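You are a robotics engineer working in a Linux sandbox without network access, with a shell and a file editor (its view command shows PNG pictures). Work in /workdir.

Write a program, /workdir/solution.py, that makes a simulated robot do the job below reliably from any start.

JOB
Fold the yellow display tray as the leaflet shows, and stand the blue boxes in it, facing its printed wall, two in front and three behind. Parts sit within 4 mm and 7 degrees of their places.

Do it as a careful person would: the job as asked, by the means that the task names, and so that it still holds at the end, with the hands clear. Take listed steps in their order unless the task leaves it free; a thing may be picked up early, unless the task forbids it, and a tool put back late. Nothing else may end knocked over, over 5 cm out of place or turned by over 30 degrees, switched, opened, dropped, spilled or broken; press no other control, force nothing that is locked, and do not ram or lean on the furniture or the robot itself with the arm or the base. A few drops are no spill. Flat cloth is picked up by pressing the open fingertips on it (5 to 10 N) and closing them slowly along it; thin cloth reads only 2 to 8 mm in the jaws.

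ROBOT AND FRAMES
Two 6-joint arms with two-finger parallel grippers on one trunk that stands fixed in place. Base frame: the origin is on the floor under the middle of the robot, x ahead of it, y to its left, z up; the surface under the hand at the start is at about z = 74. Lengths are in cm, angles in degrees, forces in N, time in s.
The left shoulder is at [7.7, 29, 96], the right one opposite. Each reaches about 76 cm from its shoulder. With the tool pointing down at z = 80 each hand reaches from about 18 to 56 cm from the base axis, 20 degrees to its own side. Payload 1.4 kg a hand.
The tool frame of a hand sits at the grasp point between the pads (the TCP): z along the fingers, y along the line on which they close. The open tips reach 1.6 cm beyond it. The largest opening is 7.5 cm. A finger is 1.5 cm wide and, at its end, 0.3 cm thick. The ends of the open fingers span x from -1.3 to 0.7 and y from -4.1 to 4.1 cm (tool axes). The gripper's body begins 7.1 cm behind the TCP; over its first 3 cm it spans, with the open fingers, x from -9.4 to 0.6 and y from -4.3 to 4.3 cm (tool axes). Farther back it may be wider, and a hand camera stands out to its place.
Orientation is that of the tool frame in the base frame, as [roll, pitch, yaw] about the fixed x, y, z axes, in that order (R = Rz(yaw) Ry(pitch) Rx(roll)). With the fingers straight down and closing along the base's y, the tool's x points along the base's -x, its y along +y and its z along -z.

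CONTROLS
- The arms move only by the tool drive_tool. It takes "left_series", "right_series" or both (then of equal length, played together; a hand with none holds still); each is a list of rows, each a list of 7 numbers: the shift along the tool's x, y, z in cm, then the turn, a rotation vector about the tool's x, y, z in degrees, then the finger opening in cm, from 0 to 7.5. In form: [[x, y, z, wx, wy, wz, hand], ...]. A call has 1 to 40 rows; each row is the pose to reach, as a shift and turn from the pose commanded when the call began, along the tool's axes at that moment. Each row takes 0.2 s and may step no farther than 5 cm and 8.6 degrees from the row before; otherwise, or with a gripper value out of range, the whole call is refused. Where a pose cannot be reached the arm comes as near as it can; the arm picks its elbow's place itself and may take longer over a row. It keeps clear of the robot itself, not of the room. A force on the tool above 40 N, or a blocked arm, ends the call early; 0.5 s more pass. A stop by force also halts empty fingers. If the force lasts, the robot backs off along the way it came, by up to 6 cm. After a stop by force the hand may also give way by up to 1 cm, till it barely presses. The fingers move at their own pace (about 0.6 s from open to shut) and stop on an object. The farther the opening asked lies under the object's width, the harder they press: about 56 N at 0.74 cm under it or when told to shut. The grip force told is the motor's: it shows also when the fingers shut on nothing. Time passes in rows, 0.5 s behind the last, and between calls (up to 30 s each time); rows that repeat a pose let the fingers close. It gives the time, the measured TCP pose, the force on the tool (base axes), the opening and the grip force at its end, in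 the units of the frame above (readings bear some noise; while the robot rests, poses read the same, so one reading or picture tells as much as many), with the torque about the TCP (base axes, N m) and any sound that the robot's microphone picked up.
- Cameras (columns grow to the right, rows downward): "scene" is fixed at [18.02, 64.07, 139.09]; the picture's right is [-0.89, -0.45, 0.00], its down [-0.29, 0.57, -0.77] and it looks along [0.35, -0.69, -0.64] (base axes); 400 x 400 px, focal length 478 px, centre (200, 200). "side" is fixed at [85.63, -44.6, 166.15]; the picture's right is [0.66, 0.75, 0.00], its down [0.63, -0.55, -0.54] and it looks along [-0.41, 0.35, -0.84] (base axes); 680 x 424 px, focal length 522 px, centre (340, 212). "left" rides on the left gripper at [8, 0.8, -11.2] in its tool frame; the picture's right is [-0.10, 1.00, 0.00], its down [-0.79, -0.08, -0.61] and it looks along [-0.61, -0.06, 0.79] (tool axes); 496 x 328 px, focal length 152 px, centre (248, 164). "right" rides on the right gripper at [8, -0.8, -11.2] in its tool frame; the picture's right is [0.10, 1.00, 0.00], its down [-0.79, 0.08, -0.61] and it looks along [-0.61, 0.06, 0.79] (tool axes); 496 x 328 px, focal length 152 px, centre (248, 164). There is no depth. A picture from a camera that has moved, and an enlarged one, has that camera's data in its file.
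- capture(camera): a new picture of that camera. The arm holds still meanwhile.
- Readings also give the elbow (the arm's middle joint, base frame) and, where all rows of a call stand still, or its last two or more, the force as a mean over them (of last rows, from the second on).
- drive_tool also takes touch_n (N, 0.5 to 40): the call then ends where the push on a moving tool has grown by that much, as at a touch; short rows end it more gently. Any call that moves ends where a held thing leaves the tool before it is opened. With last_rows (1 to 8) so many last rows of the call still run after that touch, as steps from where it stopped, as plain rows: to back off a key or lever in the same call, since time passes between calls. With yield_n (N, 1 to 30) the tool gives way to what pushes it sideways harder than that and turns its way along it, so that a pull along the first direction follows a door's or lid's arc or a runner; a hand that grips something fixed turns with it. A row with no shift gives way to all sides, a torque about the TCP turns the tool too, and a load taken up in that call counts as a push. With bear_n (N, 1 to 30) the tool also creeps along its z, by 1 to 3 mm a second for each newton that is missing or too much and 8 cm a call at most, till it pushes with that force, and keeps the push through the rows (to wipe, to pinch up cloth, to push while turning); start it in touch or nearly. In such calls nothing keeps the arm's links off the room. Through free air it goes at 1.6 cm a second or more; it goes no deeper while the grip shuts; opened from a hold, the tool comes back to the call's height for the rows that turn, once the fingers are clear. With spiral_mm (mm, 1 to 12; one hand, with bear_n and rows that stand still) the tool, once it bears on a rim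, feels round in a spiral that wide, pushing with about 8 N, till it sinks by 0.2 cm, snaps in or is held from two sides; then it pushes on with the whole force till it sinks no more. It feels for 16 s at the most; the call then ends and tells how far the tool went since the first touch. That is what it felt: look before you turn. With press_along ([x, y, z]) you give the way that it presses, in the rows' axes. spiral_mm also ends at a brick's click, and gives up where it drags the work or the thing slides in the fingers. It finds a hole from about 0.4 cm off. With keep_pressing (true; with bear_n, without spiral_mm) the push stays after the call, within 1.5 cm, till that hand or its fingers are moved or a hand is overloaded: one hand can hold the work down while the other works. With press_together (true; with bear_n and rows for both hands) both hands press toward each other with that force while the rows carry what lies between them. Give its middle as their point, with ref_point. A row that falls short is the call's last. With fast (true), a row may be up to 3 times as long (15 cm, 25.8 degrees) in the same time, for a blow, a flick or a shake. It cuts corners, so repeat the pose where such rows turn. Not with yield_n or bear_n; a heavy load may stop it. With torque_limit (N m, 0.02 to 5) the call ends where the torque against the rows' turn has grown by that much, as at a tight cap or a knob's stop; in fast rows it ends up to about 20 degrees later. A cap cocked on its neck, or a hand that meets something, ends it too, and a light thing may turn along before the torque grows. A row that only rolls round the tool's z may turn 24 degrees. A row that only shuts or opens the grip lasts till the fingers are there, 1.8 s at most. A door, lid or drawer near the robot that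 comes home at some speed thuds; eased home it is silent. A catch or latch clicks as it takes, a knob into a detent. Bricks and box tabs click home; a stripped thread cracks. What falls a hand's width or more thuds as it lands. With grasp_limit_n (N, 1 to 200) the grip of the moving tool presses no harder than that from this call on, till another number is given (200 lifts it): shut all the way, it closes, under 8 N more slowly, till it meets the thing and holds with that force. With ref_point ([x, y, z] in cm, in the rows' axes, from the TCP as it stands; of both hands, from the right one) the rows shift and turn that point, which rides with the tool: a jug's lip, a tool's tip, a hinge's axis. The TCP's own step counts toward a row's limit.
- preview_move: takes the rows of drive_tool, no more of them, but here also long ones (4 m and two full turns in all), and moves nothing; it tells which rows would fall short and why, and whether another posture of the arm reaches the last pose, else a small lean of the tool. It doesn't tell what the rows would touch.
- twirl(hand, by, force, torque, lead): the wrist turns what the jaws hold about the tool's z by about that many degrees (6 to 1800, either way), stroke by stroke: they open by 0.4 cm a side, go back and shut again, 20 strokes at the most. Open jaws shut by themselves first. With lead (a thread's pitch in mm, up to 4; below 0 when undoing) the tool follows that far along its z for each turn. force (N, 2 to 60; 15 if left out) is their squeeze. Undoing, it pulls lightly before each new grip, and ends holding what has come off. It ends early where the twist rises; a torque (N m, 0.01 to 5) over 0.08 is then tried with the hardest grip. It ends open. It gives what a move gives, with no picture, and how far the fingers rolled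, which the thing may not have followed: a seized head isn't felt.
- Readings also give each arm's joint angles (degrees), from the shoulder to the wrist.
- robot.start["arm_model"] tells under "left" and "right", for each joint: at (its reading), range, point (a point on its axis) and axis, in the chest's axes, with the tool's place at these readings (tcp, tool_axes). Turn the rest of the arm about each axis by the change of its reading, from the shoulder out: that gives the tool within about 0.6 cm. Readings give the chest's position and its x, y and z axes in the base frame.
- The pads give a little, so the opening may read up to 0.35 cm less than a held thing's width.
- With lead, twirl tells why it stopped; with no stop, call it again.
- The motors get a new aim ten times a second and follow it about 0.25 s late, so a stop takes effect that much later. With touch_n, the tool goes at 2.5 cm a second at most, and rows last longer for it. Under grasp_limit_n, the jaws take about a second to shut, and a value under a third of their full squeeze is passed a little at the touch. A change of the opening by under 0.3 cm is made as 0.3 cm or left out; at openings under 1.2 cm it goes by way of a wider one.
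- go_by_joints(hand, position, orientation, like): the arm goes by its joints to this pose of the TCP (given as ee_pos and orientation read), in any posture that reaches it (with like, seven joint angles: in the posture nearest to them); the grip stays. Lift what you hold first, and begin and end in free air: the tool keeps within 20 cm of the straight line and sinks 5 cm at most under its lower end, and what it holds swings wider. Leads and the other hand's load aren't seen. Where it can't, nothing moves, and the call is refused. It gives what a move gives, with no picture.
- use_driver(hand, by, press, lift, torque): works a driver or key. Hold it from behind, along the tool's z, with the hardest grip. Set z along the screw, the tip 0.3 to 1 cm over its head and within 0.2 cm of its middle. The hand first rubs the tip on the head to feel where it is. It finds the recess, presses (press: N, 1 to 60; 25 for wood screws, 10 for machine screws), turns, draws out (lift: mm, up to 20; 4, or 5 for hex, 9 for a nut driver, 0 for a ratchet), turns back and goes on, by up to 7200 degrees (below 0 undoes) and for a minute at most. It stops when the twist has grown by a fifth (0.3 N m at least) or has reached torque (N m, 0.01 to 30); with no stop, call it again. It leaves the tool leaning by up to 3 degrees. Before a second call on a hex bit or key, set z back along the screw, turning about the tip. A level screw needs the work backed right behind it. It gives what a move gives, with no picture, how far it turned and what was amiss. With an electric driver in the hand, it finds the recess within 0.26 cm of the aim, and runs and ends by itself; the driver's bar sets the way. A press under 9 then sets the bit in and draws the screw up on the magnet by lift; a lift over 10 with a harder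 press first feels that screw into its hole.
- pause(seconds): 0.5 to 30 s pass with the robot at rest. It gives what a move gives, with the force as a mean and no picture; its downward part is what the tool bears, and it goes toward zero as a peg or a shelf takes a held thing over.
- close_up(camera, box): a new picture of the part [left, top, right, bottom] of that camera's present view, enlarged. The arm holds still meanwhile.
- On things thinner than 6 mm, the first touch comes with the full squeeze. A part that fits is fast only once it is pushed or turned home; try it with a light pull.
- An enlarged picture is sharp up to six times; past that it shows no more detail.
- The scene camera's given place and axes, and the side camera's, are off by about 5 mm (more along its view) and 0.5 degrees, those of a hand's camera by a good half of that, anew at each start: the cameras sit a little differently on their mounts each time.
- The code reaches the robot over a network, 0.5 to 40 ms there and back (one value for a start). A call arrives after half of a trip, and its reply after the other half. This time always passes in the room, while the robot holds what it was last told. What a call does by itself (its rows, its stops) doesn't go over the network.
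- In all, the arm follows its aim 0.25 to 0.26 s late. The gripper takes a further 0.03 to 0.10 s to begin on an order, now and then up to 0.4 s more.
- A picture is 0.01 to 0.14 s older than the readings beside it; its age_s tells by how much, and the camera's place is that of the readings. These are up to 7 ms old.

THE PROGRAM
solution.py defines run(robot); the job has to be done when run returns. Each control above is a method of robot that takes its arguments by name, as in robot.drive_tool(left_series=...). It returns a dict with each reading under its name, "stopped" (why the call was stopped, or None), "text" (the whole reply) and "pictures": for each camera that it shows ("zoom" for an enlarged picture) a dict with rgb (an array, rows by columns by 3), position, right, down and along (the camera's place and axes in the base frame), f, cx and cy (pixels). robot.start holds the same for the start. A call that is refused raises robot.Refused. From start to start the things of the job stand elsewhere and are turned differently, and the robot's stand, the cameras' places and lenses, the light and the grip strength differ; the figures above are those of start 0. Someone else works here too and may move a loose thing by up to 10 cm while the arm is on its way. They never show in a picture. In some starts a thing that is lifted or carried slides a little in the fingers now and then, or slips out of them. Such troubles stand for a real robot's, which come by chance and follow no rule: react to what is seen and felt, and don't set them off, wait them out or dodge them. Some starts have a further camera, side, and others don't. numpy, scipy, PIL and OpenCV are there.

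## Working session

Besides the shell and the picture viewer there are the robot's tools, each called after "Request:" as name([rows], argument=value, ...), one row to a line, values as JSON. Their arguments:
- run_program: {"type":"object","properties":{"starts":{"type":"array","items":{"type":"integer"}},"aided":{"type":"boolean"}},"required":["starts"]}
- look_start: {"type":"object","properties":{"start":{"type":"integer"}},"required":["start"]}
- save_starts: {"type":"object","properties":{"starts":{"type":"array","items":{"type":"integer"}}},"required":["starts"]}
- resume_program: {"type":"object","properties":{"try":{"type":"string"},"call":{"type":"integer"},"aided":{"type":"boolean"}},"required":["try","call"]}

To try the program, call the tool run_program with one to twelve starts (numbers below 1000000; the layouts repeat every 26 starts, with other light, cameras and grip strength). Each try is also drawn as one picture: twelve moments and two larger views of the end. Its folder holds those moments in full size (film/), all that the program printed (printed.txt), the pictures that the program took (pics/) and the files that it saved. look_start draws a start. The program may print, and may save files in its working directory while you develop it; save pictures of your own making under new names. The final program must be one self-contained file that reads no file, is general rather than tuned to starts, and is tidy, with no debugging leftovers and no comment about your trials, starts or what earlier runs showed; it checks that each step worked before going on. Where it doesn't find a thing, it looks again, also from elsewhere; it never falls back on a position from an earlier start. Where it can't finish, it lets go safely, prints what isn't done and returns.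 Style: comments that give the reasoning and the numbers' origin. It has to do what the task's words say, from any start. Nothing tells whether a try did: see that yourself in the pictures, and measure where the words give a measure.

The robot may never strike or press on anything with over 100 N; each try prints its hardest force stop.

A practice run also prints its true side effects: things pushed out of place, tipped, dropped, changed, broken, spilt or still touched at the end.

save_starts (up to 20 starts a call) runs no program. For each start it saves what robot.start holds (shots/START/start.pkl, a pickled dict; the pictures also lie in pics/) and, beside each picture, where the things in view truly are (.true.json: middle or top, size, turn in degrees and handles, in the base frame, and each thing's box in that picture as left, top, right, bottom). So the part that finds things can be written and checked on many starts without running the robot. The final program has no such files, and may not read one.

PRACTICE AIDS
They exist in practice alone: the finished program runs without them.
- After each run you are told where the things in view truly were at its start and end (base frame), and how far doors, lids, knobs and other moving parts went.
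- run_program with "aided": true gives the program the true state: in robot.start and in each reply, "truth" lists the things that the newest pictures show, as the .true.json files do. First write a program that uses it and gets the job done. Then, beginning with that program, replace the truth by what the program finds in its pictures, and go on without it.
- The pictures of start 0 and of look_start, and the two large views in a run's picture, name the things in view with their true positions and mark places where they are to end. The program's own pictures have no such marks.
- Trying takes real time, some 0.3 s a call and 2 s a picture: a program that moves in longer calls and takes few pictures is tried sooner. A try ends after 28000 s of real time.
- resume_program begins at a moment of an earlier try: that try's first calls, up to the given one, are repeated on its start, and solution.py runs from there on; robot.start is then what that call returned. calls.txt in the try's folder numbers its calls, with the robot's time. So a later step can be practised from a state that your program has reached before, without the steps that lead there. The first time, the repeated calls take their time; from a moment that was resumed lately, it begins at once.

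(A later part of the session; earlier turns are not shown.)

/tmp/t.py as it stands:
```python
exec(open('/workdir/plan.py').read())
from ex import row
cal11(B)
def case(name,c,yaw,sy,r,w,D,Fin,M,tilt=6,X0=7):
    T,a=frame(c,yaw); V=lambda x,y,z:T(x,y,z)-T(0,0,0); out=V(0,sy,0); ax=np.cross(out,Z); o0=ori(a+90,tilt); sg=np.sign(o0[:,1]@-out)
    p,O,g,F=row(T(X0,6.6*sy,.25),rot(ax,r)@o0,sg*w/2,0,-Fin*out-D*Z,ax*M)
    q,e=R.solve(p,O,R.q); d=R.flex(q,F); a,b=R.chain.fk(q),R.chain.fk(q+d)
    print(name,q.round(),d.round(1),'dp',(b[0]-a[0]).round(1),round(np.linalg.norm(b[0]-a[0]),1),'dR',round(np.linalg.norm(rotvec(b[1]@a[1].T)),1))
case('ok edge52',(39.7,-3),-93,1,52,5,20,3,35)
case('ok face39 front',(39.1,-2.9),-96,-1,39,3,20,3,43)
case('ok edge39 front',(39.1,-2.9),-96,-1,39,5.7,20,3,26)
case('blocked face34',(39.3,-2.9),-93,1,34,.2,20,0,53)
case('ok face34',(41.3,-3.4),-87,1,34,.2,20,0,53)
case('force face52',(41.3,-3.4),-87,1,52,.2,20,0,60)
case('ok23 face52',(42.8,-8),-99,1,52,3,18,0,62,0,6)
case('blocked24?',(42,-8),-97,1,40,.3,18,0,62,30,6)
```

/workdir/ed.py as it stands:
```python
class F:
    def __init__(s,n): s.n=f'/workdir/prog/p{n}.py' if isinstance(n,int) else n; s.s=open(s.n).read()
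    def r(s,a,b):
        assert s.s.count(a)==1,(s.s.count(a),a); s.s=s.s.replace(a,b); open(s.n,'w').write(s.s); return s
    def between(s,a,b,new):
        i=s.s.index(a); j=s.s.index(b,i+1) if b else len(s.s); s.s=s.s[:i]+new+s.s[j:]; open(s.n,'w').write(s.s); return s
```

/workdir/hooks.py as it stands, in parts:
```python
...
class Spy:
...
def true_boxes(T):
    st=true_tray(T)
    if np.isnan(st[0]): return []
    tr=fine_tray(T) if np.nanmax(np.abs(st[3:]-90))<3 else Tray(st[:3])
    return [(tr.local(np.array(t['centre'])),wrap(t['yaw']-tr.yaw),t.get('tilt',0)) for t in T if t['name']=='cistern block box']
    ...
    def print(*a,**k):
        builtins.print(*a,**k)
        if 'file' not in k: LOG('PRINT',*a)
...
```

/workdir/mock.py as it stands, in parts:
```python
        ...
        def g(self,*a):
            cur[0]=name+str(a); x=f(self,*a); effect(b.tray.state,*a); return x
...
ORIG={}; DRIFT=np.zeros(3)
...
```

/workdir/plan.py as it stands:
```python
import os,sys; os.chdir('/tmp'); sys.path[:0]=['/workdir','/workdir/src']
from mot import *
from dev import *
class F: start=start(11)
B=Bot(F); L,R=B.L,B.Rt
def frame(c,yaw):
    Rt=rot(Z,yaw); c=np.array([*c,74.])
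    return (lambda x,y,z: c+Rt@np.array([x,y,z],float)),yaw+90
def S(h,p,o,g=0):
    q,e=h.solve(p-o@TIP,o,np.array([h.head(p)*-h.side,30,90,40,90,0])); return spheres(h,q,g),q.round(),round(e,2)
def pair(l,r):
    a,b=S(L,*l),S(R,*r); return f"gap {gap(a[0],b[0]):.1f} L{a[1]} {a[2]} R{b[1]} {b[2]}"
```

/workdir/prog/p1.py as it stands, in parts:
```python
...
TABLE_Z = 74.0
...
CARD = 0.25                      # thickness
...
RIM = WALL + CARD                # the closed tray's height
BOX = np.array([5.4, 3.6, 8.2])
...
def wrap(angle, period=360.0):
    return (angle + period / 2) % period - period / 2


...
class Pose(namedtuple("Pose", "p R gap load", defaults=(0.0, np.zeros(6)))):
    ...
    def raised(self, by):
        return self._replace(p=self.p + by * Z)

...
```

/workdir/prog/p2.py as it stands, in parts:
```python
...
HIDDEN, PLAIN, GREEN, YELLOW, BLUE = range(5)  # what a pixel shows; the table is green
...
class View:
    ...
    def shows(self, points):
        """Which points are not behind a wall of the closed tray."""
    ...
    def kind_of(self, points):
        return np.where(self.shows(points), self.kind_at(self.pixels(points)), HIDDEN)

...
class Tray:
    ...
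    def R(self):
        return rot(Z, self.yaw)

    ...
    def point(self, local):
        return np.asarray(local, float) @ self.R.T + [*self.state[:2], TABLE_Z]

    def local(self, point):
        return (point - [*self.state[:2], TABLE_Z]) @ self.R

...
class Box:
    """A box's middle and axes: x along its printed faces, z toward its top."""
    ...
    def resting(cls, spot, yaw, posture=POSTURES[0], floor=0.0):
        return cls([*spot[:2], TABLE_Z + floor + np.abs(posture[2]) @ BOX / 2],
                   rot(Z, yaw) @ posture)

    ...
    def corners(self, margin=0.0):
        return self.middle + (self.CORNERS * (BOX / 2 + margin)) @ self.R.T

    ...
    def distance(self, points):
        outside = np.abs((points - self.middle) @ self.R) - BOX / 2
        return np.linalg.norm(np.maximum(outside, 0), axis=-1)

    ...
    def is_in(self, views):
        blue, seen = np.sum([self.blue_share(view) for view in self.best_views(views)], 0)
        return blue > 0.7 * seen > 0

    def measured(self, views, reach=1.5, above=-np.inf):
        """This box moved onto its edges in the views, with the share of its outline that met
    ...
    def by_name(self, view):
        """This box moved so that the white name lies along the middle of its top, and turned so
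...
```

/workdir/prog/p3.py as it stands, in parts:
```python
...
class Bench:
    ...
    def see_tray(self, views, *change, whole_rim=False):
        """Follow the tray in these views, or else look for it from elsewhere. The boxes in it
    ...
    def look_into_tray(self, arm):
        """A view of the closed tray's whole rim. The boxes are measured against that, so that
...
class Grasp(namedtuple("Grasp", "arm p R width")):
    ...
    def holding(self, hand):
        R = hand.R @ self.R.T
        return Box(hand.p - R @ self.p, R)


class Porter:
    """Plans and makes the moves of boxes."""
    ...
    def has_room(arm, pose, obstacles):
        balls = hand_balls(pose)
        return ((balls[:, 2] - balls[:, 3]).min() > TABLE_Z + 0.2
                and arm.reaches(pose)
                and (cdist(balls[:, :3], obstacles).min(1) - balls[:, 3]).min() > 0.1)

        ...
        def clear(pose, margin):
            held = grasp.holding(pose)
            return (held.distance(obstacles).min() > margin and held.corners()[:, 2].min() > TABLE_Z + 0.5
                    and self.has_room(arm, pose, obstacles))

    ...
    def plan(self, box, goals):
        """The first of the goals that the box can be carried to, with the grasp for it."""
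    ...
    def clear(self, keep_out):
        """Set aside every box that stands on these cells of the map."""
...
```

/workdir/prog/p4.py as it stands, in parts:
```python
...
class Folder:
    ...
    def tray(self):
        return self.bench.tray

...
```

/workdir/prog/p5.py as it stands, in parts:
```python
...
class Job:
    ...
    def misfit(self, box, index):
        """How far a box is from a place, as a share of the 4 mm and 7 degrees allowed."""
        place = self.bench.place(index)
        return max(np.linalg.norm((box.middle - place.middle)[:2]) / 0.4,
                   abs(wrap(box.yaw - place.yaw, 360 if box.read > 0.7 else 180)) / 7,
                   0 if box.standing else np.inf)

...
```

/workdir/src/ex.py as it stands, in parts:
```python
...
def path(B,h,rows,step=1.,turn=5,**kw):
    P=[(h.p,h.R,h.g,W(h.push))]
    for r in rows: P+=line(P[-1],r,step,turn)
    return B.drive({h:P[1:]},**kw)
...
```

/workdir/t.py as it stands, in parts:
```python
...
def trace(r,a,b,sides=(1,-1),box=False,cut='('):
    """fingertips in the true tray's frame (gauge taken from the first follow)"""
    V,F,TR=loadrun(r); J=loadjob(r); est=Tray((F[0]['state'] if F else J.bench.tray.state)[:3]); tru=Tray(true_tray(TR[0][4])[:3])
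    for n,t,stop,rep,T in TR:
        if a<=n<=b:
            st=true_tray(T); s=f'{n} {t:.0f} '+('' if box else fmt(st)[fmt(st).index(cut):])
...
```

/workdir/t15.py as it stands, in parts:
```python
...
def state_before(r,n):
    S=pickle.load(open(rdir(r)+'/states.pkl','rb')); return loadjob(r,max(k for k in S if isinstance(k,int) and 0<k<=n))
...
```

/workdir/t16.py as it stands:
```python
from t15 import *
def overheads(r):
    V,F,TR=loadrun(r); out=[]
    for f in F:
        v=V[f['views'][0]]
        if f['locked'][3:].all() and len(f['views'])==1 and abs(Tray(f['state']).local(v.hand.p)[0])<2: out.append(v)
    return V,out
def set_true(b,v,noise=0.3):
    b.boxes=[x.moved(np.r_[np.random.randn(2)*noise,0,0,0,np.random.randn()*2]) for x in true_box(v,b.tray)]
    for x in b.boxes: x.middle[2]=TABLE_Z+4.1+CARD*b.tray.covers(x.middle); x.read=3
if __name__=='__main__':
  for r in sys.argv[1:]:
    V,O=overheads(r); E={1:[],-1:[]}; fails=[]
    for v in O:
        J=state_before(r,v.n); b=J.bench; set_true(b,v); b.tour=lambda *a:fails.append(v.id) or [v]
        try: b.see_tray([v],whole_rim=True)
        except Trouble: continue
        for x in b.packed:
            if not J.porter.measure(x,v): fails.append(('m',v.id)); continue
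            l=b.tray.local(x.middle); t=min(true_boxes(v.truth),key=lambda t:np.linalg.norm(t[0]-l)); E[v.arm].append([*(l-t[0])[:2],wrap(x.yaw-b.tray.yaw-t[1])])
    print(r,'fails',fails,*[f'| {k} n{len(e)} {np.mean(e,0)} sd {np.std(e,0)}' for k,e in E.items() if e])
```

```bash
cd /workdir; export OMP_NUM_THREADS=1 OPENBLAS_NUM_THREADS=1; cat > /tmp/e.py <<'E'
import sys; sys.path.insert(0,'/workdir')
from ed import F
f=F(2)
f.r('''            use = (points[:, 2] > TABLE_Z + above) & (colour == YELLOW or view.shows(points))
''','''            use = view.shows(points) | (colour == YELLOW)
''').r("colour, reach=1.5, above=-np.inf):","colour, reach=1.5):").r('''    cm at first, then ever closer, and only those higher than above. The result tells how many
    outline points met an edge, and which share of the visible ones that is."""''','''    cm at first, then ever closer. The result tells how many outline points met an edge, and which
    share of the visible ones that is."""''').r("def measured(self, views, reach=1.5, above=-np.inf):","def measured(self, views, reach):").r("views, BLUE, reach, above)","views, BLUE, reach)")
f.r('''def box_near(spot, floor, views):''','''def standing_in(tray, view):
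    """The boxes that stand in the closed tray. There their glossy sides mirror the yellow card,
    so they are found by their blue tops and the names on them."""
    found = []
    top = np.array([(x, y, BOX[2] / 2) for x in (-2, -0.7, 0.7, 2) for y in (-1.1, 1.1)])
    for x, y, yaw in itertools.product(range(-18, 19), range(-10, 11), range(0, 180, 15)):
        box = Box.resting(tray.point((x / 2, y / 2, 0)), tray.yaw + yaw, floor=CARD)
        kinds = view.kind_of(box.middle + top @ box.R.T)
        if ((kinds == BLUE).sum() >= max(5, (kinds != HIDDEN).sum())
                and all(other.distance(box.middle) > 1 for other in found)):
            found += filter(None, [box.by_name(view)])
    return found


def box_near(spot, floor, views):''')
f=F(3)
f.between("            if self.tray.closed:\n                views +=","            self.boxes = kept +",'''            kept = [box for box in self.boxes if box not in self.packed and box.is_in(views)]
            if self.tray.closed:
                views.append(self.look_into_tray(self.arms[-1]))
                kept += standing_in(self.tray, views[-1])
                for view in views:
                    view.tray = self.tray
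''')
f.between("        # In the tray a box's glossy sides","        if not named and seen.share",'''        seen = box.measured([view], 1.2)
        named = box.standing and (seen.share > 0.4 and seen.by_name(view) or box.by_name(view))
''')
F(2).r("self.leeway = 0.4   # the share of the tolerance by which it may stay off its place","self.placings = 0   # how often it has been stood in the tray since it last passed there")
F(3).r("box.leeway += 0.1","box.placings += 1")
F(5).r("            if self.misfit(box, index) > min(box.leeway, 0.8):\n                return index\n            box.leeway = 0.8","            if self.misfit(box, index) > {1: 0.5, 2: 0.6, 3: 0.7}.get(box.placings, 0.75):\n                return index\n            box.placings = 0")
E
python3 /tmp/e.py; python3 t16.py 075_start3 075_start10 075_start12
cat > /tmp/a.py <<'E'
import sys; sys.path.insert(0,'/workdir')
from t16 import *
for r in ('075_start10','075_start12'):
  V,O=overheads(r)
  for v in O[::3]+O[-1:]:
    J=state_before(r,v.n); b=J.bench; set_true(b,v); b.see_tray([v],whole_rim=True); t0=time.time(); S=standing_in(b.tray,v); out=[]
    for x in S:
        l=b.tray.local(x.middle); t=min(true_boxes(v.truth),key=lambda t:np.linalg.norm(t[0]-l)); out.append(f'{(l-t[0])[:2]} {wrap(x.yaw-b.tray.yaw-t[1]):.1f} r{x.read:.1f}')
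    print(v.id,len(b.packed),len(S),round(time.time()-t0,1),*out)
E
python3 /tmp/a.py; python3 mock.py 0 3 6 12 | cut -c1-330
```

```text
075_start3 fails [] | 1 n17 [-0.1  -0.07 -0.46] sd [0.03 0.03 0.54]
075_start10 fails [] | 1 n13 [-0.02 -0.1   0.01] sd [0.09 0.06 0.33] | -1 n21 [ 0.   -0.05 -0.37] sd [0.07 0.06 0.49]
075_start12 fails [] | 1 n19 [-0.08 -0.08 -0.64] sd [0.06 0.04 0.52] | -1 n8 [-0.06 -0.05 -0.28] sd [0.06 0.03 0.5 ]
106 0 0 0.6
115 2 2 0.6 [0.08 0.02] -1.1 r1.0 [-0.11 -0.07] 0.2 r0.0
131 4 4 0.6 [ 0.13 -0.18] 0.4 r0.3 [-0.03 -0.11] 0.3 r1.0 [-0.04 -0.04] -0.5 r0.9 [-0.12 -0.17] 0.1 r1.0
152 5 5 0.6 [ 0.09 -0.07] -0.3 r1.0 [0.07 0.02] 0.2 r1.0 [ 0.07 -0.07] -0.0 r1.0 [-0. -0.] -0.5 r1.0 [-0.09 -0.13] -0.4 r0.5
159 5 5 0.6 [ 0.08 -0.08] -0.9 r0.8 [0.09 0.01] 0.1 r0.9 [-0.03 -0.1 ] -0.5 r1.0 [-0.   -0.03] -0.4 r1.0 [-0.1 -0.1] -1.1 r1.0
66 0 0 0.6
76 1 1 0.6 [-0.12 -0.09] -1.5 r0.7
85 1 1 0.6 [-0.06 -0.08] -0.1 r1.0
120 2 2 0.6 [ 0.   -0.01] 0.4 r1.0 [-0.1  -0.07] -1.0 r1.0
133 2 2 0.6 [-0.02 -0.11] -0.9 r1.0 [-0.05 -0.05] -0.8 r0.7
171 2 2 0.6 [-0.07 -0.07] -0.2 r1.0 [-0.17 -0.12] -0.7 r1.0
199 2 2 0.6 [-0.02 -0.02] -0.5 r0.7 [-0.08 -0.05] 0.5 r0.8Traceback (most recent call last):
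  File "/workdir/mock.py", line 66, in <module>
    if s[0]!='-': dry(int(s))
                  ~~~^^^^^^^^
  File "/workdir/mock.py", line 59, in dry
    try: J.run()
         ~~~~~^^
  File "/workdir/prog/p5.py", line 108, in run
    self.fold()
    ~~~~~~~~~^^
  File "/workdir/prog/p5.py", line 60, in fold
    self.until("creasing an end flap", lambda: folder.flap_height(sx) > 1.45,
    ~~~~~~~~~~^^^^^^^^^^^^^^^^^^^^^^^^^^^^^^^^^^^^^^^^^^^^^^^^^^^^^^^^^^^^^^^
               with_room(folder.bend_flap, sx), 8)
               ^^^^^^^^^^^^^^^^^^^^^^^^^^^^^^^^^^^
  File "/workdir/prog/p5.py", line 46, in until
    step()
    ~~~~^^
  File "/workdir/prog/p5.py", line 57, in <lambda>
    return lambda: (folder.make_room(), step(*sides))
                    ~~~~~~~~~~~~~~~~^^
  File "/workdir/prog/p4.py", line 113, in make_room
    self.slide_home()
    ~~~~~~~~~~~~~~~^^
  File "/workdir/mock.py", line 38, in g
    cur[0]=name+str(a); x=f(self,*a); effect(b.tray.state,*a); return x
                          ~^^^^^^^^^
  File "/workdir/prog/p4.py", line 123, in slide_home
    self.porter.clear(distance_map(swept) < 1.5)
    ~~~~~~~~~~~~~~~~~^^^^^^^^^^^^^^^^^^^^^^^^^^^
  File "/workdir/prog/p3.py", line 406, in clear
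    self.set_aside(max(boxes, key=lambda box: (bool(self.grasps(box, self.obstacles(box))),
    ~~~~~~~~~~~~~~^^^^^^^^^^^^^^^^^^^^^^^^^^^^^^^^^^^^^^^^^^^^^^^^^^^^^^^^^^^^^^^^^^^^^^^^^
                                               box.middle[0])), keep_out)
                                               ^^^^^^^^^^^^^^^^^^^^^^^^^^
  File "/workdir/prog/p3.py", line 396, in set_aside
    if not (self.carry(box, lambda: self.waiting_places(box, keep_out))
            ~~~~~~~~~~^^^^^^^^^^^^^^^^^^^^^^^^^^^^^^^^^^^^^^^^^^^^^^^^^
  File "/workdir/mock.py", line 52, in carry
    cur[0]='carry'; a=box.middle.copy(); x=car(self,box,goals)
                                           ~~~^^^^^^^^^^^^^^^^
  File "/workdir/prog/p3.py", line 326, in carry
    self.put(grasp, goal)
    ~~~~~~~~^^^^^^^^^^^^^
  File "/workdir/prog/p3.py", line 360, in put
    for height, within in ((top - 0.4, 0.3), (0.9, 0.15), (0.25, 0.08))[top < 1.5:]:
                          ~~~~~~~~~~~~~~~~~~~~~~~~~~~~~~~~~~~~~~~~~~~~~^^^^^^^^^^^^
TypeError: slice indices must be integers or None or have an __index__ method
```

```bash
cd /workdir; export OMP_NUM_THREADS=1 OPENBLAS_NUM_THREADS=1; cat > /tmp/e.py <<'E'
import sys; sys.path.insert(0,'/workdir')
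from ed import F
F(2).r('''        height is overrated, which is returned."""''','''        height is overrated, which is returned. The rim measures 1 % more than the creases."""''').r("        return x[3]\n","        return x[3] - 0.01 * (view.origin[2] - TABLE_Z - RIM)\n")
F(3).r("for height, within in ((top - 0.4, 0.3), (0.9, 0.15), (0.25, 0.08))[top < 1.5:]:","for height, within in ((top - 0.2, 0.3), (min(top - 0.2, 0.9), 0.15), (0.25, 0.08)):")
F('mock.py').r("    Porter.carry=carry;","""    rt=ORIG.setdefault('rt',Porter.route)
    def route(self,g,box,goal,ob):
        w=rt(self,g,box,goal,ob); LIFT[0]=w and max(g.holding(p).corners()[:,2].min()-74 for p in w); return w
    Porter.route=route
    Porter.carry=carry;""").r("('' if box.standing else 'L'))","('' if box.standing else 'L')+f'^{LIFT[0]:.0f}')").r("ORIG={};","ORIG={}; LIFT=[0];")
E
python3 /tmp/e.py; python3 t16.py 075_start3 075_start10 075_start12; (python3 mock.py 0 3 5 | cut -c1-330 &  python3 mock.py 6 12 17 | cut -c1-330; wait)
```

```text
075_start3 fails [] | 1 n17 [-0.02  0.03 -0.45] sd [0.03 0.03 0.52]
075_start10 fails [] | 1 n13 [-0.01 -0.02 -0.01] sd [0.04 0.04 0.32] | -1 n21 [ 0.02  0.03 -0.42] sd [0.03 0.05 0.49]
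075_start12 fails [] | 1 n19 [-0.03  0.02 -0.65] sd [0.05 0.03 0.51] | -1 n8 [-0.01  0.06 -0.28] sd [0.02 0.03 0.51]
0 6s 738s | r0(46,-30)>(53,-34)^3 SLIDE l30(43,27)>(60,24)^12 r0(38,-33)>(38,-44)^3 END r0(53,-34)>T^9 l0(60,24)>T^12 l0(54,29)>T^12 r0(38,-44)>T^12 r42(68,-26)>(53,-28)^3 r0(53,-28)>T^12
3 6s 733s | r0(40,-24)>(52,-36)^3 r0(32,-21)>(24,-32)^3 SLIDE l0(45,35)>(29,32)^3 END r0(56,-25)>T^9 r0(24,-32)>T^10 l0(29,32)>T^12 r0(52,-36)>T^12 l30(65,30)>(53,30)^3 l0(53,30)>T^12
5 6s 729s | r0(41,-28)>(41,-44)^3 SLIDE l0(49,30)>(56,28)^3 END r0(51,-32)>T^9 l0(56,28)>T^12 l42(70,24)>(53,26)^3 l0(53,26)>T^12 r42(67,-24)>(53,-26)^3 r0(53,-26)>T^12 r0(41,-44)>T^12
6 7s 762s | l30(44,21)>(62,24)^12 SLIDE l30(53,26)>(59,13)^12 r0(46,-37)>(52,-36)^3 r0(34,-33)>(34,-44)^3 END l0(59,13)>T^9 l0(62,24)>T^12 r0(52,-36)>T^12 r0(34,-44)>T^12 r42(68,-28)>(53,-29)^3 r0(53,-29)>T^12
12 6s 711s | r0(36,-16)>(53,-34)^12 r0(36,-25)>(35,-44)^3 SLIDE END r30(62,-18)>(52,-18)^3 r0(52,-18)>T^9 r0(53,-34)>T^12 l0(35,37)>T^12 r0(35,-44)>T^12 l0(55,34)>T^12
17 6s 734s | r0(46,-26)>(53,-34)^3 r0(38,-24)>(38,-44)^3 SLIDE l0(40,36)>(29,36)^3 END r30(61,-21)>(53,-23)^3 r0(53,-23)>T^9 r0(53,-34)>T^12 l0(29,36)>T^12 r0(38,-44)>T^12 l0(54,35)>T^12
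```

```bash
cd /workdir; export OMP_NUM_THREADS=1 OPENBLAS_NUM_THREADS=1; cat > /tmp/e.py <<'E'
import sys; sys.path.insert(0,'/workdir')
from ed import F
F(3).between("        def clear(pose, margin):","    def plan(self, box, goals)",'''        def clear(pose, margin, slide):
            held = grasp.holding(pose)
            return (held.distance(obstacles + slide * Z).min() > margin
                    and held.corners()[:, 2].min() > TABLE_Z + 0.5 and self.has_room(arm, pose, obstacles))

        # Where the arm can, leave room for the box to slide down in the fingers. Go no higher than
        # it takes to pass over the table, a wall or a box: one that slips out low stays upright.
        nudge = np.abs(goal.corners() - box.corners()).max() < 1.5
        for room in ((0.5, 0) if nudge else (1.4, 1.4), (1.2, 0)):
            lifts = sum(room) + 0.3 + np.array([0, RIM, CARD + BOX[2]])
            least = [next((lift for lift in lifts if clear(pose.raised(lift), *room)), lifts[-1])
                     for pose in level]
            way = [pose.raised(max(least[max(0, i - 1):i + 2])) for i, pose in enumerate(level)]
            if all(clear(pose, *room) for pose in way):
                return way
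        return None

''')
E
python3 /tmp/e.py; cat prog/p4.py
```

```text
# ---------------------------------------------------------------- folding

def finger_at(point, R, side, gap, force=(0, 0, 0), moment=(0, 0, 0), width=None, edge=0.0):
    """The pose that puts one finger's end at a point and loads it there: the finger that lies
    toward side. width is the jaws' true opening where card holds them apart."""
    width = gap if width is None else width
    lever = np.sign(R[:, 1] @ side) * width / 2 * R[:, 1] + edge * R[:, 0]
    return Pose(point - lever, R, gap, np.r_[force, np.cross(lever, force) + moment])


def end_way(*points):
    """Poses of the finger nearer the tray's middle, from (distance beyond the end's crease, height,
    roll, opening, force outward, force upward). 0.2 cm more allow for the finger's thickness."""
    return [finger_at(np.array([END_X[0] + out + 0.2, 0, up]), facing(90, 5, roll), -X, gap,
                      (push_out, 0, push_up))
            for out, up, roll, gap, push_out, push_up in points]


class Folder:
    """The folding moves, all written for the right hand in the tray's frame and mirrored.

    A crease springs back to about 0.6 * (its largest angle - 15), so whatever has to stand by
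    itself is folded to 150 degrees or more first."""

    ACROSS = facing(90, 6)   # jaws along the tray; the slight tilt sets the pads' corners down
    ALONG = facing(180, 6)   # jaws across the tray
    CORNER = 0.45            # from the middle of a finger's end to that corner

    # Ways round an end wall, for end_way. Against the bent flap's edge, which rides up the finger,
    # then up and in along an arc so wide that the finger never drags toward the creases, and back:
    LIFT = [(12.5, 2.5, 35, 0, 0, 0), (12.5, 0.7, 35, 0, 0, 0), (9.3, 0.8, 38, 0, -0.5, 0),
            (7.2, 1.3, 38, 0, -2, 0.5), (6.5, 2.6, 38, 0, -1.5, 1.5), (6.4, 5, 38, 0, -1.5, 1.5),
            (5, 7, 38, 0, -1.5, 1), (2.6, 8.3, 38, 0, -1.5, 0), (-0.5, 8.7, 38, 0, -1.5, 0),
            (3.6, 7.6, 38, 0, 0, 0), (5.2, 6.2, 38, 4.6, 0, 0), (4.3, 5.5, 38, 4.6, 0, 0)]
    RAISE = [(2.4, 6.7, 38, 4.6, -1, 0), (1.1, 7, 38, 4.6, -1, 0), (0.2, 7.1, 38, 4.6, -1.5, 0)]
    # The uncreased top is stiffer than the inner wall's crease. It gives first to a finger that
    # starts close by and slides away from it:
    BREAK = [(-1, 7.1, 38, 4.6, -2, -1), (-2.3, 6.4, 35, 4.6, -2, -2)]
    # An end that is curled already is raised by the other finger:
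    AGAIN = [(5.5, 9, 38, 7, 0, 0), (2, 8, 38, 7, -1, 0), (-1, 7.2, 38, 6.6, -2, 0),
             (-3.6, 6.9, 38, 5.8, -3, 0)]
    # One finger rolls the inner wall down while the other backs the outer wall:
    ROLL = [(-2.8, 5.6, 30, 4.6, -1.5, -2), (-3.2, 4.2, 18, 4.4, -1, -3), (-3.2, 2.2, 0, 3.7, 0, -2)]
    # The jaws shut low down and rise meanwhile, which keeps the tabs from jamming on the floor:
    SQUEEZE = ([(-2.4, 1.4, 0, 2.8, 0, -1)] * 2 + [(-1.9, 1.6, 2, 2.2, 0, 0)] * 2
               + [(-1.4, 1.9, 4, 1.6, 0, 0.5)] * 2 + [(-0.85, 2.3, 2, 0.9, 0, 1)] * 2
               + [(-0.55, 2.5, 0, 0.3, 0, 0)] * 4 + [(-0.55, 1.6, -4, 0.3, 0, -10)] * 2)

    def __init__(self, bench, porter):
        self.bench, self.porter, self.body, self.arms = bench, porter, bench.body, bench.arms
        self.jammed = False  # whether a long wall was last found too low to be gathered
        self.wrung = {sy: 0 for sy in SIDES}

    @property
    def tray(self):
        return self.bench.tray

    def move(self, sx, poses, **how):
        self.body.move({self.arms[sx]: [self.tray.pose(sx, pose) for pose in poses]}, **how)

    def travel(self, sx, pose):
        """Go up from wherever the hand is, across above everything, and down to a pose."""
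        arm, goal = self.arms[sx], self.tray.pose(sx, pose)
        if arm.aim.p[2] < TABLE_Z + 6.5:
            self.bench.rise(arm)
        self.body.travel({arm: goal.raised(max(0, OVER_BOXES - goal.p[2]))})
        if goal.p[2] < OVER_BOXES:
            self.body.move({arm: [goal]}, step=2.0)

    def reaches(self, sx, pose, room=5.0):
        return self.arms[sx].reaches(self.tray.pose(sx, pose), room=room)

    def lag(self, sx):
        """Where the fingertips are, from where they were sent, in the mirrored tray's frame."""
        arm = self.arms[sx]
        return (arm.now.p - arm.aim.p) @ self.tray.R * [sx, 1, 1]

    def finger(self, sx, side, edge=0.0):
        """Where the end of the finger that lies toward side is, in the mirrored tray's frame."""
        hand = self.arms[sx].now
        return max((self.tray.local(hand.p + hand.R @ [edge, s * hand.gap / 2, 0]) * [sx, 1, 1]
                    for s in SIDES), key=lambda end: end @ side)

    def look(self, sx, *change):
        """Look at the tray, and at whether a box has been put in the way. A panel's angle shows
        only from beyond its edge, so the camera goes out over both corners of one end."""
        arm, bench, views = self.arms[sx], self.bench, []
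        if arm.aim.p[2] < TABLE_Z + 6.5:
            bench.rise(arm)
        corners = [Pose(np.array([17.0, -1.5, 14.2]), facing(130, 22)),
                   Pose(np.array([15.2, 14.3, 14.3]), facing(175, 22, -15))]
        frame = self.tray if self.at_home(2) else Tray(HOME)
        for pose in sorted((frame.pose(sx, corner) for corner in corners),
                           key=lambda pose: -np.trace(pose.R.T @ arm.aim.R)):
            self.body.travel({arm: pose})
            views.append(self.body.look(arm))
        bench.see_tray(views, *change)
        if find_boxes(views, self.elbow_room(), bench.boxes, 1):
            bench.count_boxes()

    def elbow_room(self):
        return footprint([self.tray.point(part) for part in ELBOW_ROOM])

    def at_home(self, slack=1.0):
        return (np.abs(self.tray.state[:3] - HOME) < slack * np.array([1.2, 2.0, 3.0])).all()

    def make_room(self):
        """See that the tray is at home, with no box in the hands' way."""
        for attempt in range(6):
            if self.at_home(1 if 0 < attempt < 3 else 2):
                self.porter.clear(self.elbow_room())
                return
            self.slide_home()
        raise Trouble("the tray would not slide")

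    def slide_home(self):
        """Both hands press on the card and draw it along: the pads grip it better than it grips
        the table. To turn it they have to be far apart, on the end walls where those lie flat."""
        start = self.tray.state
        stages = [Tray(np.r_[start[:3] + t * (HOME - start[:3]), start[3:]])
                  for t in np.linspace(0, 1, 9)]
        swept = footprint([part for stage in stages for part in stage.parts()])
        self.porter.clear(distance_map(swept) < 1.5)
        near = -4.0 if start[Tray.WALLS[-1]] < 5 else -1.0
        paths = {}
        for sx, arm in self.arms.items():
            spot = np.array([14.0 if start[Tray.ENDS[sx][0]] < 10 else 7.0, near, 0.3])
            ways = ([stage.pose(sx, Pose(spot, facing(90, tilt, 10)))
                     for stage, tilt in zip(stages, np.linspace(first, 5, 9))]
                    for first in (5, 15, 25, 35, 45))
            way = next((way for way in ways if arm.reaches(way[0].raised(11), *way)), None)
            if not way:
                raise Trouble("the tray is out of reach")
            run = way[-1].p - way[0].p
            drag = np.r_[3 * run / max(np.linalg.norm(run), 0.7) - 8 * Z, 0, 0, 0]
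            paths[arm] = ([way[0].raised(11), way[0].raised(1.5), way[0],
                           way[0]._replace(load=drag * [0, 0, 1, 0, 0, 0])]
                          + [pose._replace(load=drag) for pose in way[1:]] + [way[-1]] * 2)
        low = [arm for arm in paths if arm.aim.p[2] < OVER_BOXES - 1]
        if low:
            self.bench.rise(*low)
        self.body.travel({arm: path[0] for arm, path in paths.items()})
        self.body.move({arm: path[1:2] for arm, path in paths.items()}, step=2.0)
        self.body.move({arm: path[2:] for arm, path in paths.items()}, step=0.7)
        self.bench.rise(*paths)
        self.look(1)

    def hold(self, sx, x, y):
        """Pin the card to the table with shut fingers, unless they do so already."""
        arm = self.arms[sx]
        pose = Pose(np.array([x, y, 0.3]), facing(90, 5, 15))
        if arm.aim.load[2] < -10 and np.linalg.norm(arm.aim.p - self.tray.pose(sx, pose).p) < 1:
            return
        self.travel(sx, pose.raised(1.5))
        self.move(sx, [pose, pose._replace(load=np.r_[-20 * Z, 0, 0, 0])], step=0.7)

    def pinch_up(self, sx, crease, out, R, length, angle, roll, stiffness):
        """Lift a panel that lies too low to get a finger under. One finger pins the card just
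        inside the crease, the other is drawn against the panel's edge, and the hand rolls about
        the first. stiffness (N cm a radian) is the moment that the roll is given."""
        arm, axis = self.arms[sx], np.cross(out, Z)
        pin, span = crease - 0.9 * out, length * cos(angle) + 0.9
        gap = min(7.4, span + 0.8)
        heel = 4.0 if angle < 4 else 0.0  # N on the outer finger, lest it ride over the edge

        def at(point, turn, gap, force=(0, 0, 0), moment=0.0, width=None):
            return finger_at(point, rot(axis, turn) @ R, -out, gap, force, moment * axis, width,
                             self.CORNER)

        def pinned():
            return self.finger(sx, -out, self.CORNER) * [1, 1, 0] + CARD * Z

        down = -(20 + heel) * Z
        self.travel(sx, at(pin + 1.5 * Z, -2, gap))
        self.move(sx, [at(pin, -2, gap), at(pin, -2, gap, down, -heel * gap)], step=0.8)
        self.move(sx, [at(pin, -2, 0.0, down, -heel * span, span)] * 6, grip=12)
        width = arm.width
        if width < span - 1.0:  # the finger missed the edge
            roll = 0
        else:
            while not self.reaches(sx, at(pin, roll, 0.0, width=width), 6) and roll > 10:
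                roll -= 1
            self.move(sx, [at(pin, r, 0.0, (-3 * out - 20 * Z) * np.interp(angle + r, [30, 60], [1, 0.7]),
                              stiffness * np.radians(min(r + 2, 0.4 * (angle + r) + 7)), width)
                           for r in np.linspace(0, roll, 8)], turn=4.0)
        # Opening while rolling back, still pinning, lets the panel go without shoving the tray.
        width, pin = arm.width, pinned()
        gaps = np.linspace(width, min(7.4, max(width + 2.5, span - 0.5)), 6)
        self.move(sx, [at(pin, r, g, -8 * Z) for r, g in zip(np.linspace(roll, roll / 2, 6), gaps)][1:],
                  turn=7.0)
        pin = pinned()
        self.move(sx, [at(pin, roll / 2, gaps[-1]), at(pin + Z, roll / 2, gaps[-1]),
                       at(pin + 7 * Z, 0, gaps[-1])], step=2.0)

    def flap_height(self, sx):
        """How high the underside of an end flap's free edge is."""
        return self.tray.end_parts(sx)[2][4:, 2].min()

    def bend_flap(self, sx):
        """Crease an end flap while the blank is flat, so that a finger can get under it later."""
        inner = Tray.ENDS[sx][2]
        self.pinch_up(sx, np.array([16.9, 0, CARD]), X, self.ACROSS, 5.6,
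                      max(0, self.tray.state[inner]), 52, 35)
        self.look(sx, [inner], 22)

    def raise_wall(self, sy):
        """Take a long wall one stage further, with the right hand while the left one holds."""
        wall = Tray.WALLS[sy]
        angle = max(0, self.tray.state[wall])
        # The fingers are wedges that widen away from the robot: the back wall must pass them.
        self.hold(-1, 8.3, -2.5 if sy > 0 else 1)
        if angle < 26 or self.jammed and angle < 45:
            self.jammed = False
            self.pinch_up(1, np.array([7, sy * WALL_Y, CARD]), sy * Y, self.ALONG, WALL, angle,
                          28 if angle < 6 else 52, 55)
            self.look(1, [wall], angle + 13)
        elif angle < 62 - 3 * self.wrung[sy]:  # a fingertip on a lower wall would slew the tray
            self.wring_wall(sy, angle)
            self.look(1, [wall], angle if self.jammed else 65)
        else:
            self.press_wall_over(sy, angle)
            ears = [Tray.EARS[sx, sy] for sx in SIDES]  # the end flaps push them out
            self.look(1, [wall] + ears, (88, -30, -30))

    def wring_wall(self, sy, angle):
        """Gather a half-raised wall upright between the jaws and roll it on, up to 140 degrees."""
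        arm, out, crease = self.arms[1], sy * Y, np.array([7, sy * WALL_Y, CARD / 2])
        axis = np.cross(out, Z)
        gap, rise = min(7.4, WALL * cos(angle) + 2), 0.4 * WALL * (1 - sin(angle))

        def at(inside, up, roll, gap, push=0.0):
            return finger_at(crease - inside * out + (up + CARD / 2) * Z, rot(axis, roll) @ self.ALONG,
                             -out, gap, -push * Z, edge=self.CORNER)

        def astride(roll, height, share=1.0, gap=0.6):
            moment = share * 55 * np.radians(0.4 * (roll + 88) + 7) * axis
            return finger_at(crease + height * rot(axis, roll) @ Z, rot(axis, roll) @ self.ALONG,
                             -out, gap, moment=moment, width=0, edge=self.CORNER)

        # The wall's edge sticks to the pad and lifts the hand, which must not hold it down.
        self.travel(1, at(0.9, 2, 0, gap))
        self.move(1, [at(0.9, 0, 0, gap), at(0.9, 0, 0, gap, 12)]
                  + [at(0.5, *stage) for stage in zip(
                      np.linspace(0, rise, 8), (4, 8, 10, 10, 10, 8, 6, 4),
                      np.linspace(gap - 1.5, 0.6, 8), (12, 10, 8, 6, 4, 2, 0, 0))]
                  + [at(0.5, rise, 4, 0.6)] * 2)
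        self.jammed = arm.width > 1.5
        if self.jammed:
            self.move(1, [at(0.9, rise, 0, gap)] * 4 + [at(0.9, 7, 0, gap)])
            return
        self.wrung[sy] += 1
        height = np.clip(self.tray.local(arm.now.p)[2] - 0.5, 1.3, 2.5)
        roll = next((r for r in range(55, 20, -1) if self.reaches(1, astride(r, height))), 20)
        self.move(1, [astride(r, height) for r in np.linspace(4, roll, 9)], turn=6.0)
        self.move(1, [astride(roll + t * (-8 - roll), height, 1 - t) for t in np.linspace(0, 1, 9)]
                  + [astride(-8, height, 0, 2.5)] * 2 + [astride(-8, 7, 0, 2.5)], step=2.0, turn=8.0)

    def press_wall_over(self, sy, angle):
        """Push a standing wall on to 150 degrees with a fingertip, so that it comes back upright.
        From 137 degrees on its ears bear on the end flaps, which takes some 20 N more."""
        out, crease, radius = sy * Y, np.array([6, sy * WALL_Y, CARD / 2]), 4.4
        last, lead = 150 if angle < 78 else 153, np.zeros(3)

        def at(turn, moment=0.0, shift=np.zeros(3)):
            along, push = out * cos(turn) + Z * sin(turn), Z * cos(turn) - out * sin(turn)
            force = moment / radius * (push - 0.3 * along)  # the downward part holds the tray
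            return finger_at(crease + radius * along - CARD / 2 * push + shift, self.ALONG, out, 3.2,
                             force, edge=self.CORNER)

        self.travel(1, at(angle - 17, 0, 3 * Z))
        self.move(1, [at(angle - 17)])
        for turn in (95, 110, 122, 134, 142, 146, last):
            moment = 55 * np.radians(min(turn - angle, 0.4 * turn + 7))
            self.move(1, [at(turn, moment * np.interp(turn, [134, 148], [0.6, 1.6]), lead)])
            lead = lead - 0.7 * out * (out @ (self.lag(1) + lead))  # keeps the tip on its arc
        self.move(1, [at(turn, 0.67 * max(0, turn - 83)) for turn in np.linspace(last, 75, 8)[1:]]
                  + [at(75, 0, 4 * Z)], step=1.5)

    def turn_ear(self, sx, sy):
        """Take an ear by its end from above and swing it to 162 degrees."""
        arm, ear = self.arms[sx], Tray.EARS[sx, sy]
        radius, height = (5.2, 2.4) if sy < 0 else (5.4, 2.7)
        crease = np.array([EAR_X, sy * WALL_Y, CARD / 2 + height])

        def at(turn, gap=0.0, bent=0.0, hand_turn=None):
            hand_turn = turn if hand_turn is None else hand_turn
            load = np.r_[0, 0, -1.0 * (gap == 0 and turn > 40), 0, 0, -sy * 8 * np.radians(bent)]
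            return Pose(crease + radius * rot(Z, -sy * turn) @ X,
                        facing(90 + sy * (90 - hand_turn)), gap, load)

        # The swinging gripper overhangs the tray's middle, so the other hand holds far out.
        self.hold(-sx, 14.0 if self.tray.state[Tray.ENDS[-sx][0]] < 15 else 7.8, -0.6)
        angle = self.tray.state[ear]
        # One finger goes down behind the ear and sweeps it to where the wrist can turn.
        behind = crease + 4.8 * rot(Z, -sy * max(angle - 32, -58)) @ X
        for first in np.arange(max(0, angle), 88, 2):
            wide = finger_at(behind, at(first).R, sy * Y, 6.5)
            if self.reaches(sx, wide, 3):
                break
        self.travel(sx, wide.raised(4))
        self.move(sx, [wide, at(max(angle, first - 10), 3, hand_turn=first)] + [at(first)] * 9, grip=15)
        # Once it is over the card, an ear hardly shows. If it is lost, the next try starts farther in.
        expected = 84
        for stage in (np.linspace(max(first, 15), 90, 6), (105, 120, 140, 162)):
            self.move(sx, [at(turn, bent=0.4 * turn + 9) for turn in stage])
            if not 0.1 < arm.width < 0.8:
                expected = min(first + 35, 65)
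                break
        self.move(sx, [at(turn, bent=max(0, turn - 80)) for turn in np.linspace(stage[-1], 85, 7)]
                  + [at(83, 2.5)] * 3 + [at(83, 2.5).raised(6)])
        self.look(sx, [ear], expected)

    def break_top(self, sx):
        """Raise an end and crease its top. That works from 6.3 to 7.6 cm over the lowest crease,
        so the finger is steered to the middle of that span as it comes in."""
        crease, radius, lead = np.array([END_X[0], 0, CARD / 2]), 6.95, 0.0
        self.travel(sx, *end_way(self.LIFT[0]))
        self.move(sx, end_way(*self.LIFT))
        for pose in end_way(*self.RAISE):
            aim = pose.p + lead * (pose.p - crease) / radius
            self.move(sx, [pose._replace(p=aim)])
            lead -= 0.7 * (np.linalg.norm((self.finger(sx, -X) - crease)[::2]) - radius)
        self.move(sx, [pose.raised(lead) for pose in end_way(*self.BREAK)])

    def roll_in(self, sx):
        """Roll an inner wall over the ears and squeeze it against the outer one."""
        arm = self.arms[sx]
        self.move(sx, end_way(*self.ROLL))
        self.move(sx, end_way(*self.SQUEEZE))
        caught = 0.6 < arm.width < 1.3  # three layers of card and the play between them
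        self.body.move({arm: [arm.now._replace(gap=0.3)] * 2})  # unload before letting go
        height = self.tray.local(arm.now.p)[2]
        self.move(sx, end_way(*[(-2, height, 0, 3.5, 0, 0)] * 2, (-2, 12, 0, 3.5, 0, 0)))
        self.look(sx, Tray.ENDS[sx], (90, 75, 105) if caught else (50, 50, 55))

    def close_end(self, sx):
        """Raise an end wall, roll its inner wall over the ears and press the tabs home."""
        end, ears = Tray.ENDS[sx], [Tray.EARS[sx, sy] for sy in SIDES]
        for sy in SIDES:
            if self.tray.state[Tray.EARS[sx, sy]] < 70 and self.tray.state[end[0]] < 15:
                self.turn_ear(sx, sy)
        self.hold(-sx, 6.5, -0.6)
        if self.tray.state[end[0]] < 80:
            if self.tray.state[end[1:]].sum() < 55:
                self.break_top(sx)
            else:
                self.travel(sx, *end_way(self.AGAIN[0]))
                self.move(sx, end_way(*self.AGAIN))
            self.roll_in(sx)
        if self.tray.state[end[0]] < 15:  # ears that stand out over it wedge an end wall down
            self.tray.state[ears] = np.minimum(self.tray.state[ears], 65)
        elif self.tray.state[end[0]] >= 80:
            if self.press_home(sx):
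                held = end + ears + list(Tray.WALLS.values()) * int(self.tray.locked.any())
                self.tray.state[held], self.tray.locked[held] = 89.2, True  # the walls lean a little
            self.look(sx)

    def press_home(self, sx):
        """Press on an end wall's top, a little harder each time, till its tabs click. The fingers'
        ends lie across the wall, which is the way that they slip off least."""
        arm = self.arms[sx]
        top = Pose(np.array([END_X[0] - 0.35, 0, 5.5]), facing(180), 1.5)
        self.travel(sx, top.raised(4))
        self.move(sx, [top.raised(0.8)])
        lead = np.zeros(3)
        for push in (4, 9, 14, 18, 22):
            lead = (lead - 0.7 * (self.lag(sx) + lead)) * [1, 1, 0]
            self.move(sx, [top._replace(p=top.p + lead, load=np.r_[-push * Z, 0, 0, 0])], step=0.4)
            if self.lag(sx)[2] < -0.8 or push >= 18 and self.clicks() >= 2:
                break
        self.bench.rise(arm)
        return self.clicks() >= 2

    def clicks(self):
        """The tabs that have clicked since the last end was locked; an end has two."""
        locked = sum(self.tray.locked[Tray.ENDS[sx][0]] for sx in SIDES)
        return self.body.heard.count("click") - 2 * locked
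```

```bash
cd /workdir; export OMP_NUM_THREADS=1 OPENBLAS_NUM_THREADS=1; python3 -c "
from t import *
trace('075_start6',220,225,cut='W'); trace('075_start10',231,236,cut='W'); trace('075_start10',292,297,cut='W')" | sed 's/ E .* L [-0-9]* [-0-9]* [-0-9]*//' | cut -c1-170; grep STOP runs/075_start{6,10}/out.txt | cut -c1-220
```

```text
220 404 W 0 90 | [17.2 -1.2 14. ] w0.00 F[2 1 0] | [-8.6  0.6  0.1] w0.00 F[-2  1 23] 
221 408 W 0 90 | [ 6.9 -9.5 11.3] w7.10 F[-1 -3  0] | [-8.6  0.6  0.1] w0.00 F[-3  0 24] 
222 409 W 0 90 | [ 6.9 -9.7  1.6] w7.10 F[1 1 3] | [-8.6  0.6  0.1] w0.00 F[-2  0 24] 
223 413 W 0 90 | [  7.2 -10.   -0.1] w7.08 F[-2  2 26] | [-8.6  0.6  0.1] w0.00 F[-2  0 24] 
224 414 W 0 90 | [ 7.  -9.3 -0. ] w5.83 F[-4  0 23] | [-8.6  0.6  0.1] w0.00 F[-1 -1 23] 
225 418 W 11 90 | [ 7.3 -9.4  2.1] w4.52 F[-1 -1  1] | [-8.3  0.6  0.4] w0.00 F[ 1 -1  1] stopped in row 10 (left hand): the force
232 433 W 35 88 | [16.8 -1.3 14. ] w0.08 F[ 4 -1  0] | [-8.8  0.7 -0. ] w0.00 F[ 0 -1 23] 
234 436 W 35 88 | [ 6.6 -9.2 11.1] w6.51 F[-2 -1  0] | [-8.8  0.7 -0. ] w0.00 F[ 1  0 23] 
235 438 W 35 88 | [ 6.3 -9.1  2.1] w6.51 F[0 0 1] | [-8.8  0.7 -0. ] w0.00 F[ 0  0 24] 
236 442 W 82 88 | [ 6.5 -7.7  2.4] w1.11 F[-2 -1  2] | [-8.4  0.7  0.4] w0.00 F[ 0 -1  1] stopped in row 21 (left hand): the force
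292 551 W 43 88 | [15.4 14.1 13.8] w0.00 F[-4  0  0] | [-8.7  1.  11. ] w0.00 F[-3  2 -1] 
293 553 W 43 88 | [15.4 14.1 13.8] w0.00 F[-4  0  0] | [-8.8  0.7  1.4] w0.00 F[1 0 2] 
294 556 W 43 88 | [15.4 14.2 13.8] w0.00 F[-3  0 -1] | [-9.2  0.7 -0.1] w0.00 F[ 1 -1 24] 
295 558 W 43 88 | [ 6.7 -9.3 11.1] w5.97 F[2 2 0] | [-9.1  0.7 -0.1] w0.00 F[ 1  0 24] 
296 560 W 43 88 | [ 6.4 -9.2  2. ] w5.97 F[ 0 -1  2] | [-9.1  0.7 -0.1] w0.00 F[ 2  0 24] 
297 563 W 68 88 | [ 6.4 -8.3  0.8] w2.83 F[2 3 1] | [-8.7  0.8  0.4] w0.00 F[ 1 -1  0] stopped in row 15 (left hand): the force
runs/075_start6/out.txt: 225   418    STOP stopped in row 10 (left hand): the force on the tool passed its limit at 40 N (the readings are from after the stop); the commanded pose is now the measured one
runs/075_start10/out.txt: 236   442    STOP stopped in row 21 (left hand): the force on the tool passed its limit at 40 N (the readings are from after the stop); the commanded pose is now the measured one
runs/075_start10/out.txt: 297   563    STOP stopped in row 15 (left hand): the force on the tool passed its limit at 40 N (the readings are from after the stop); the commanded pose is now the measured one
```

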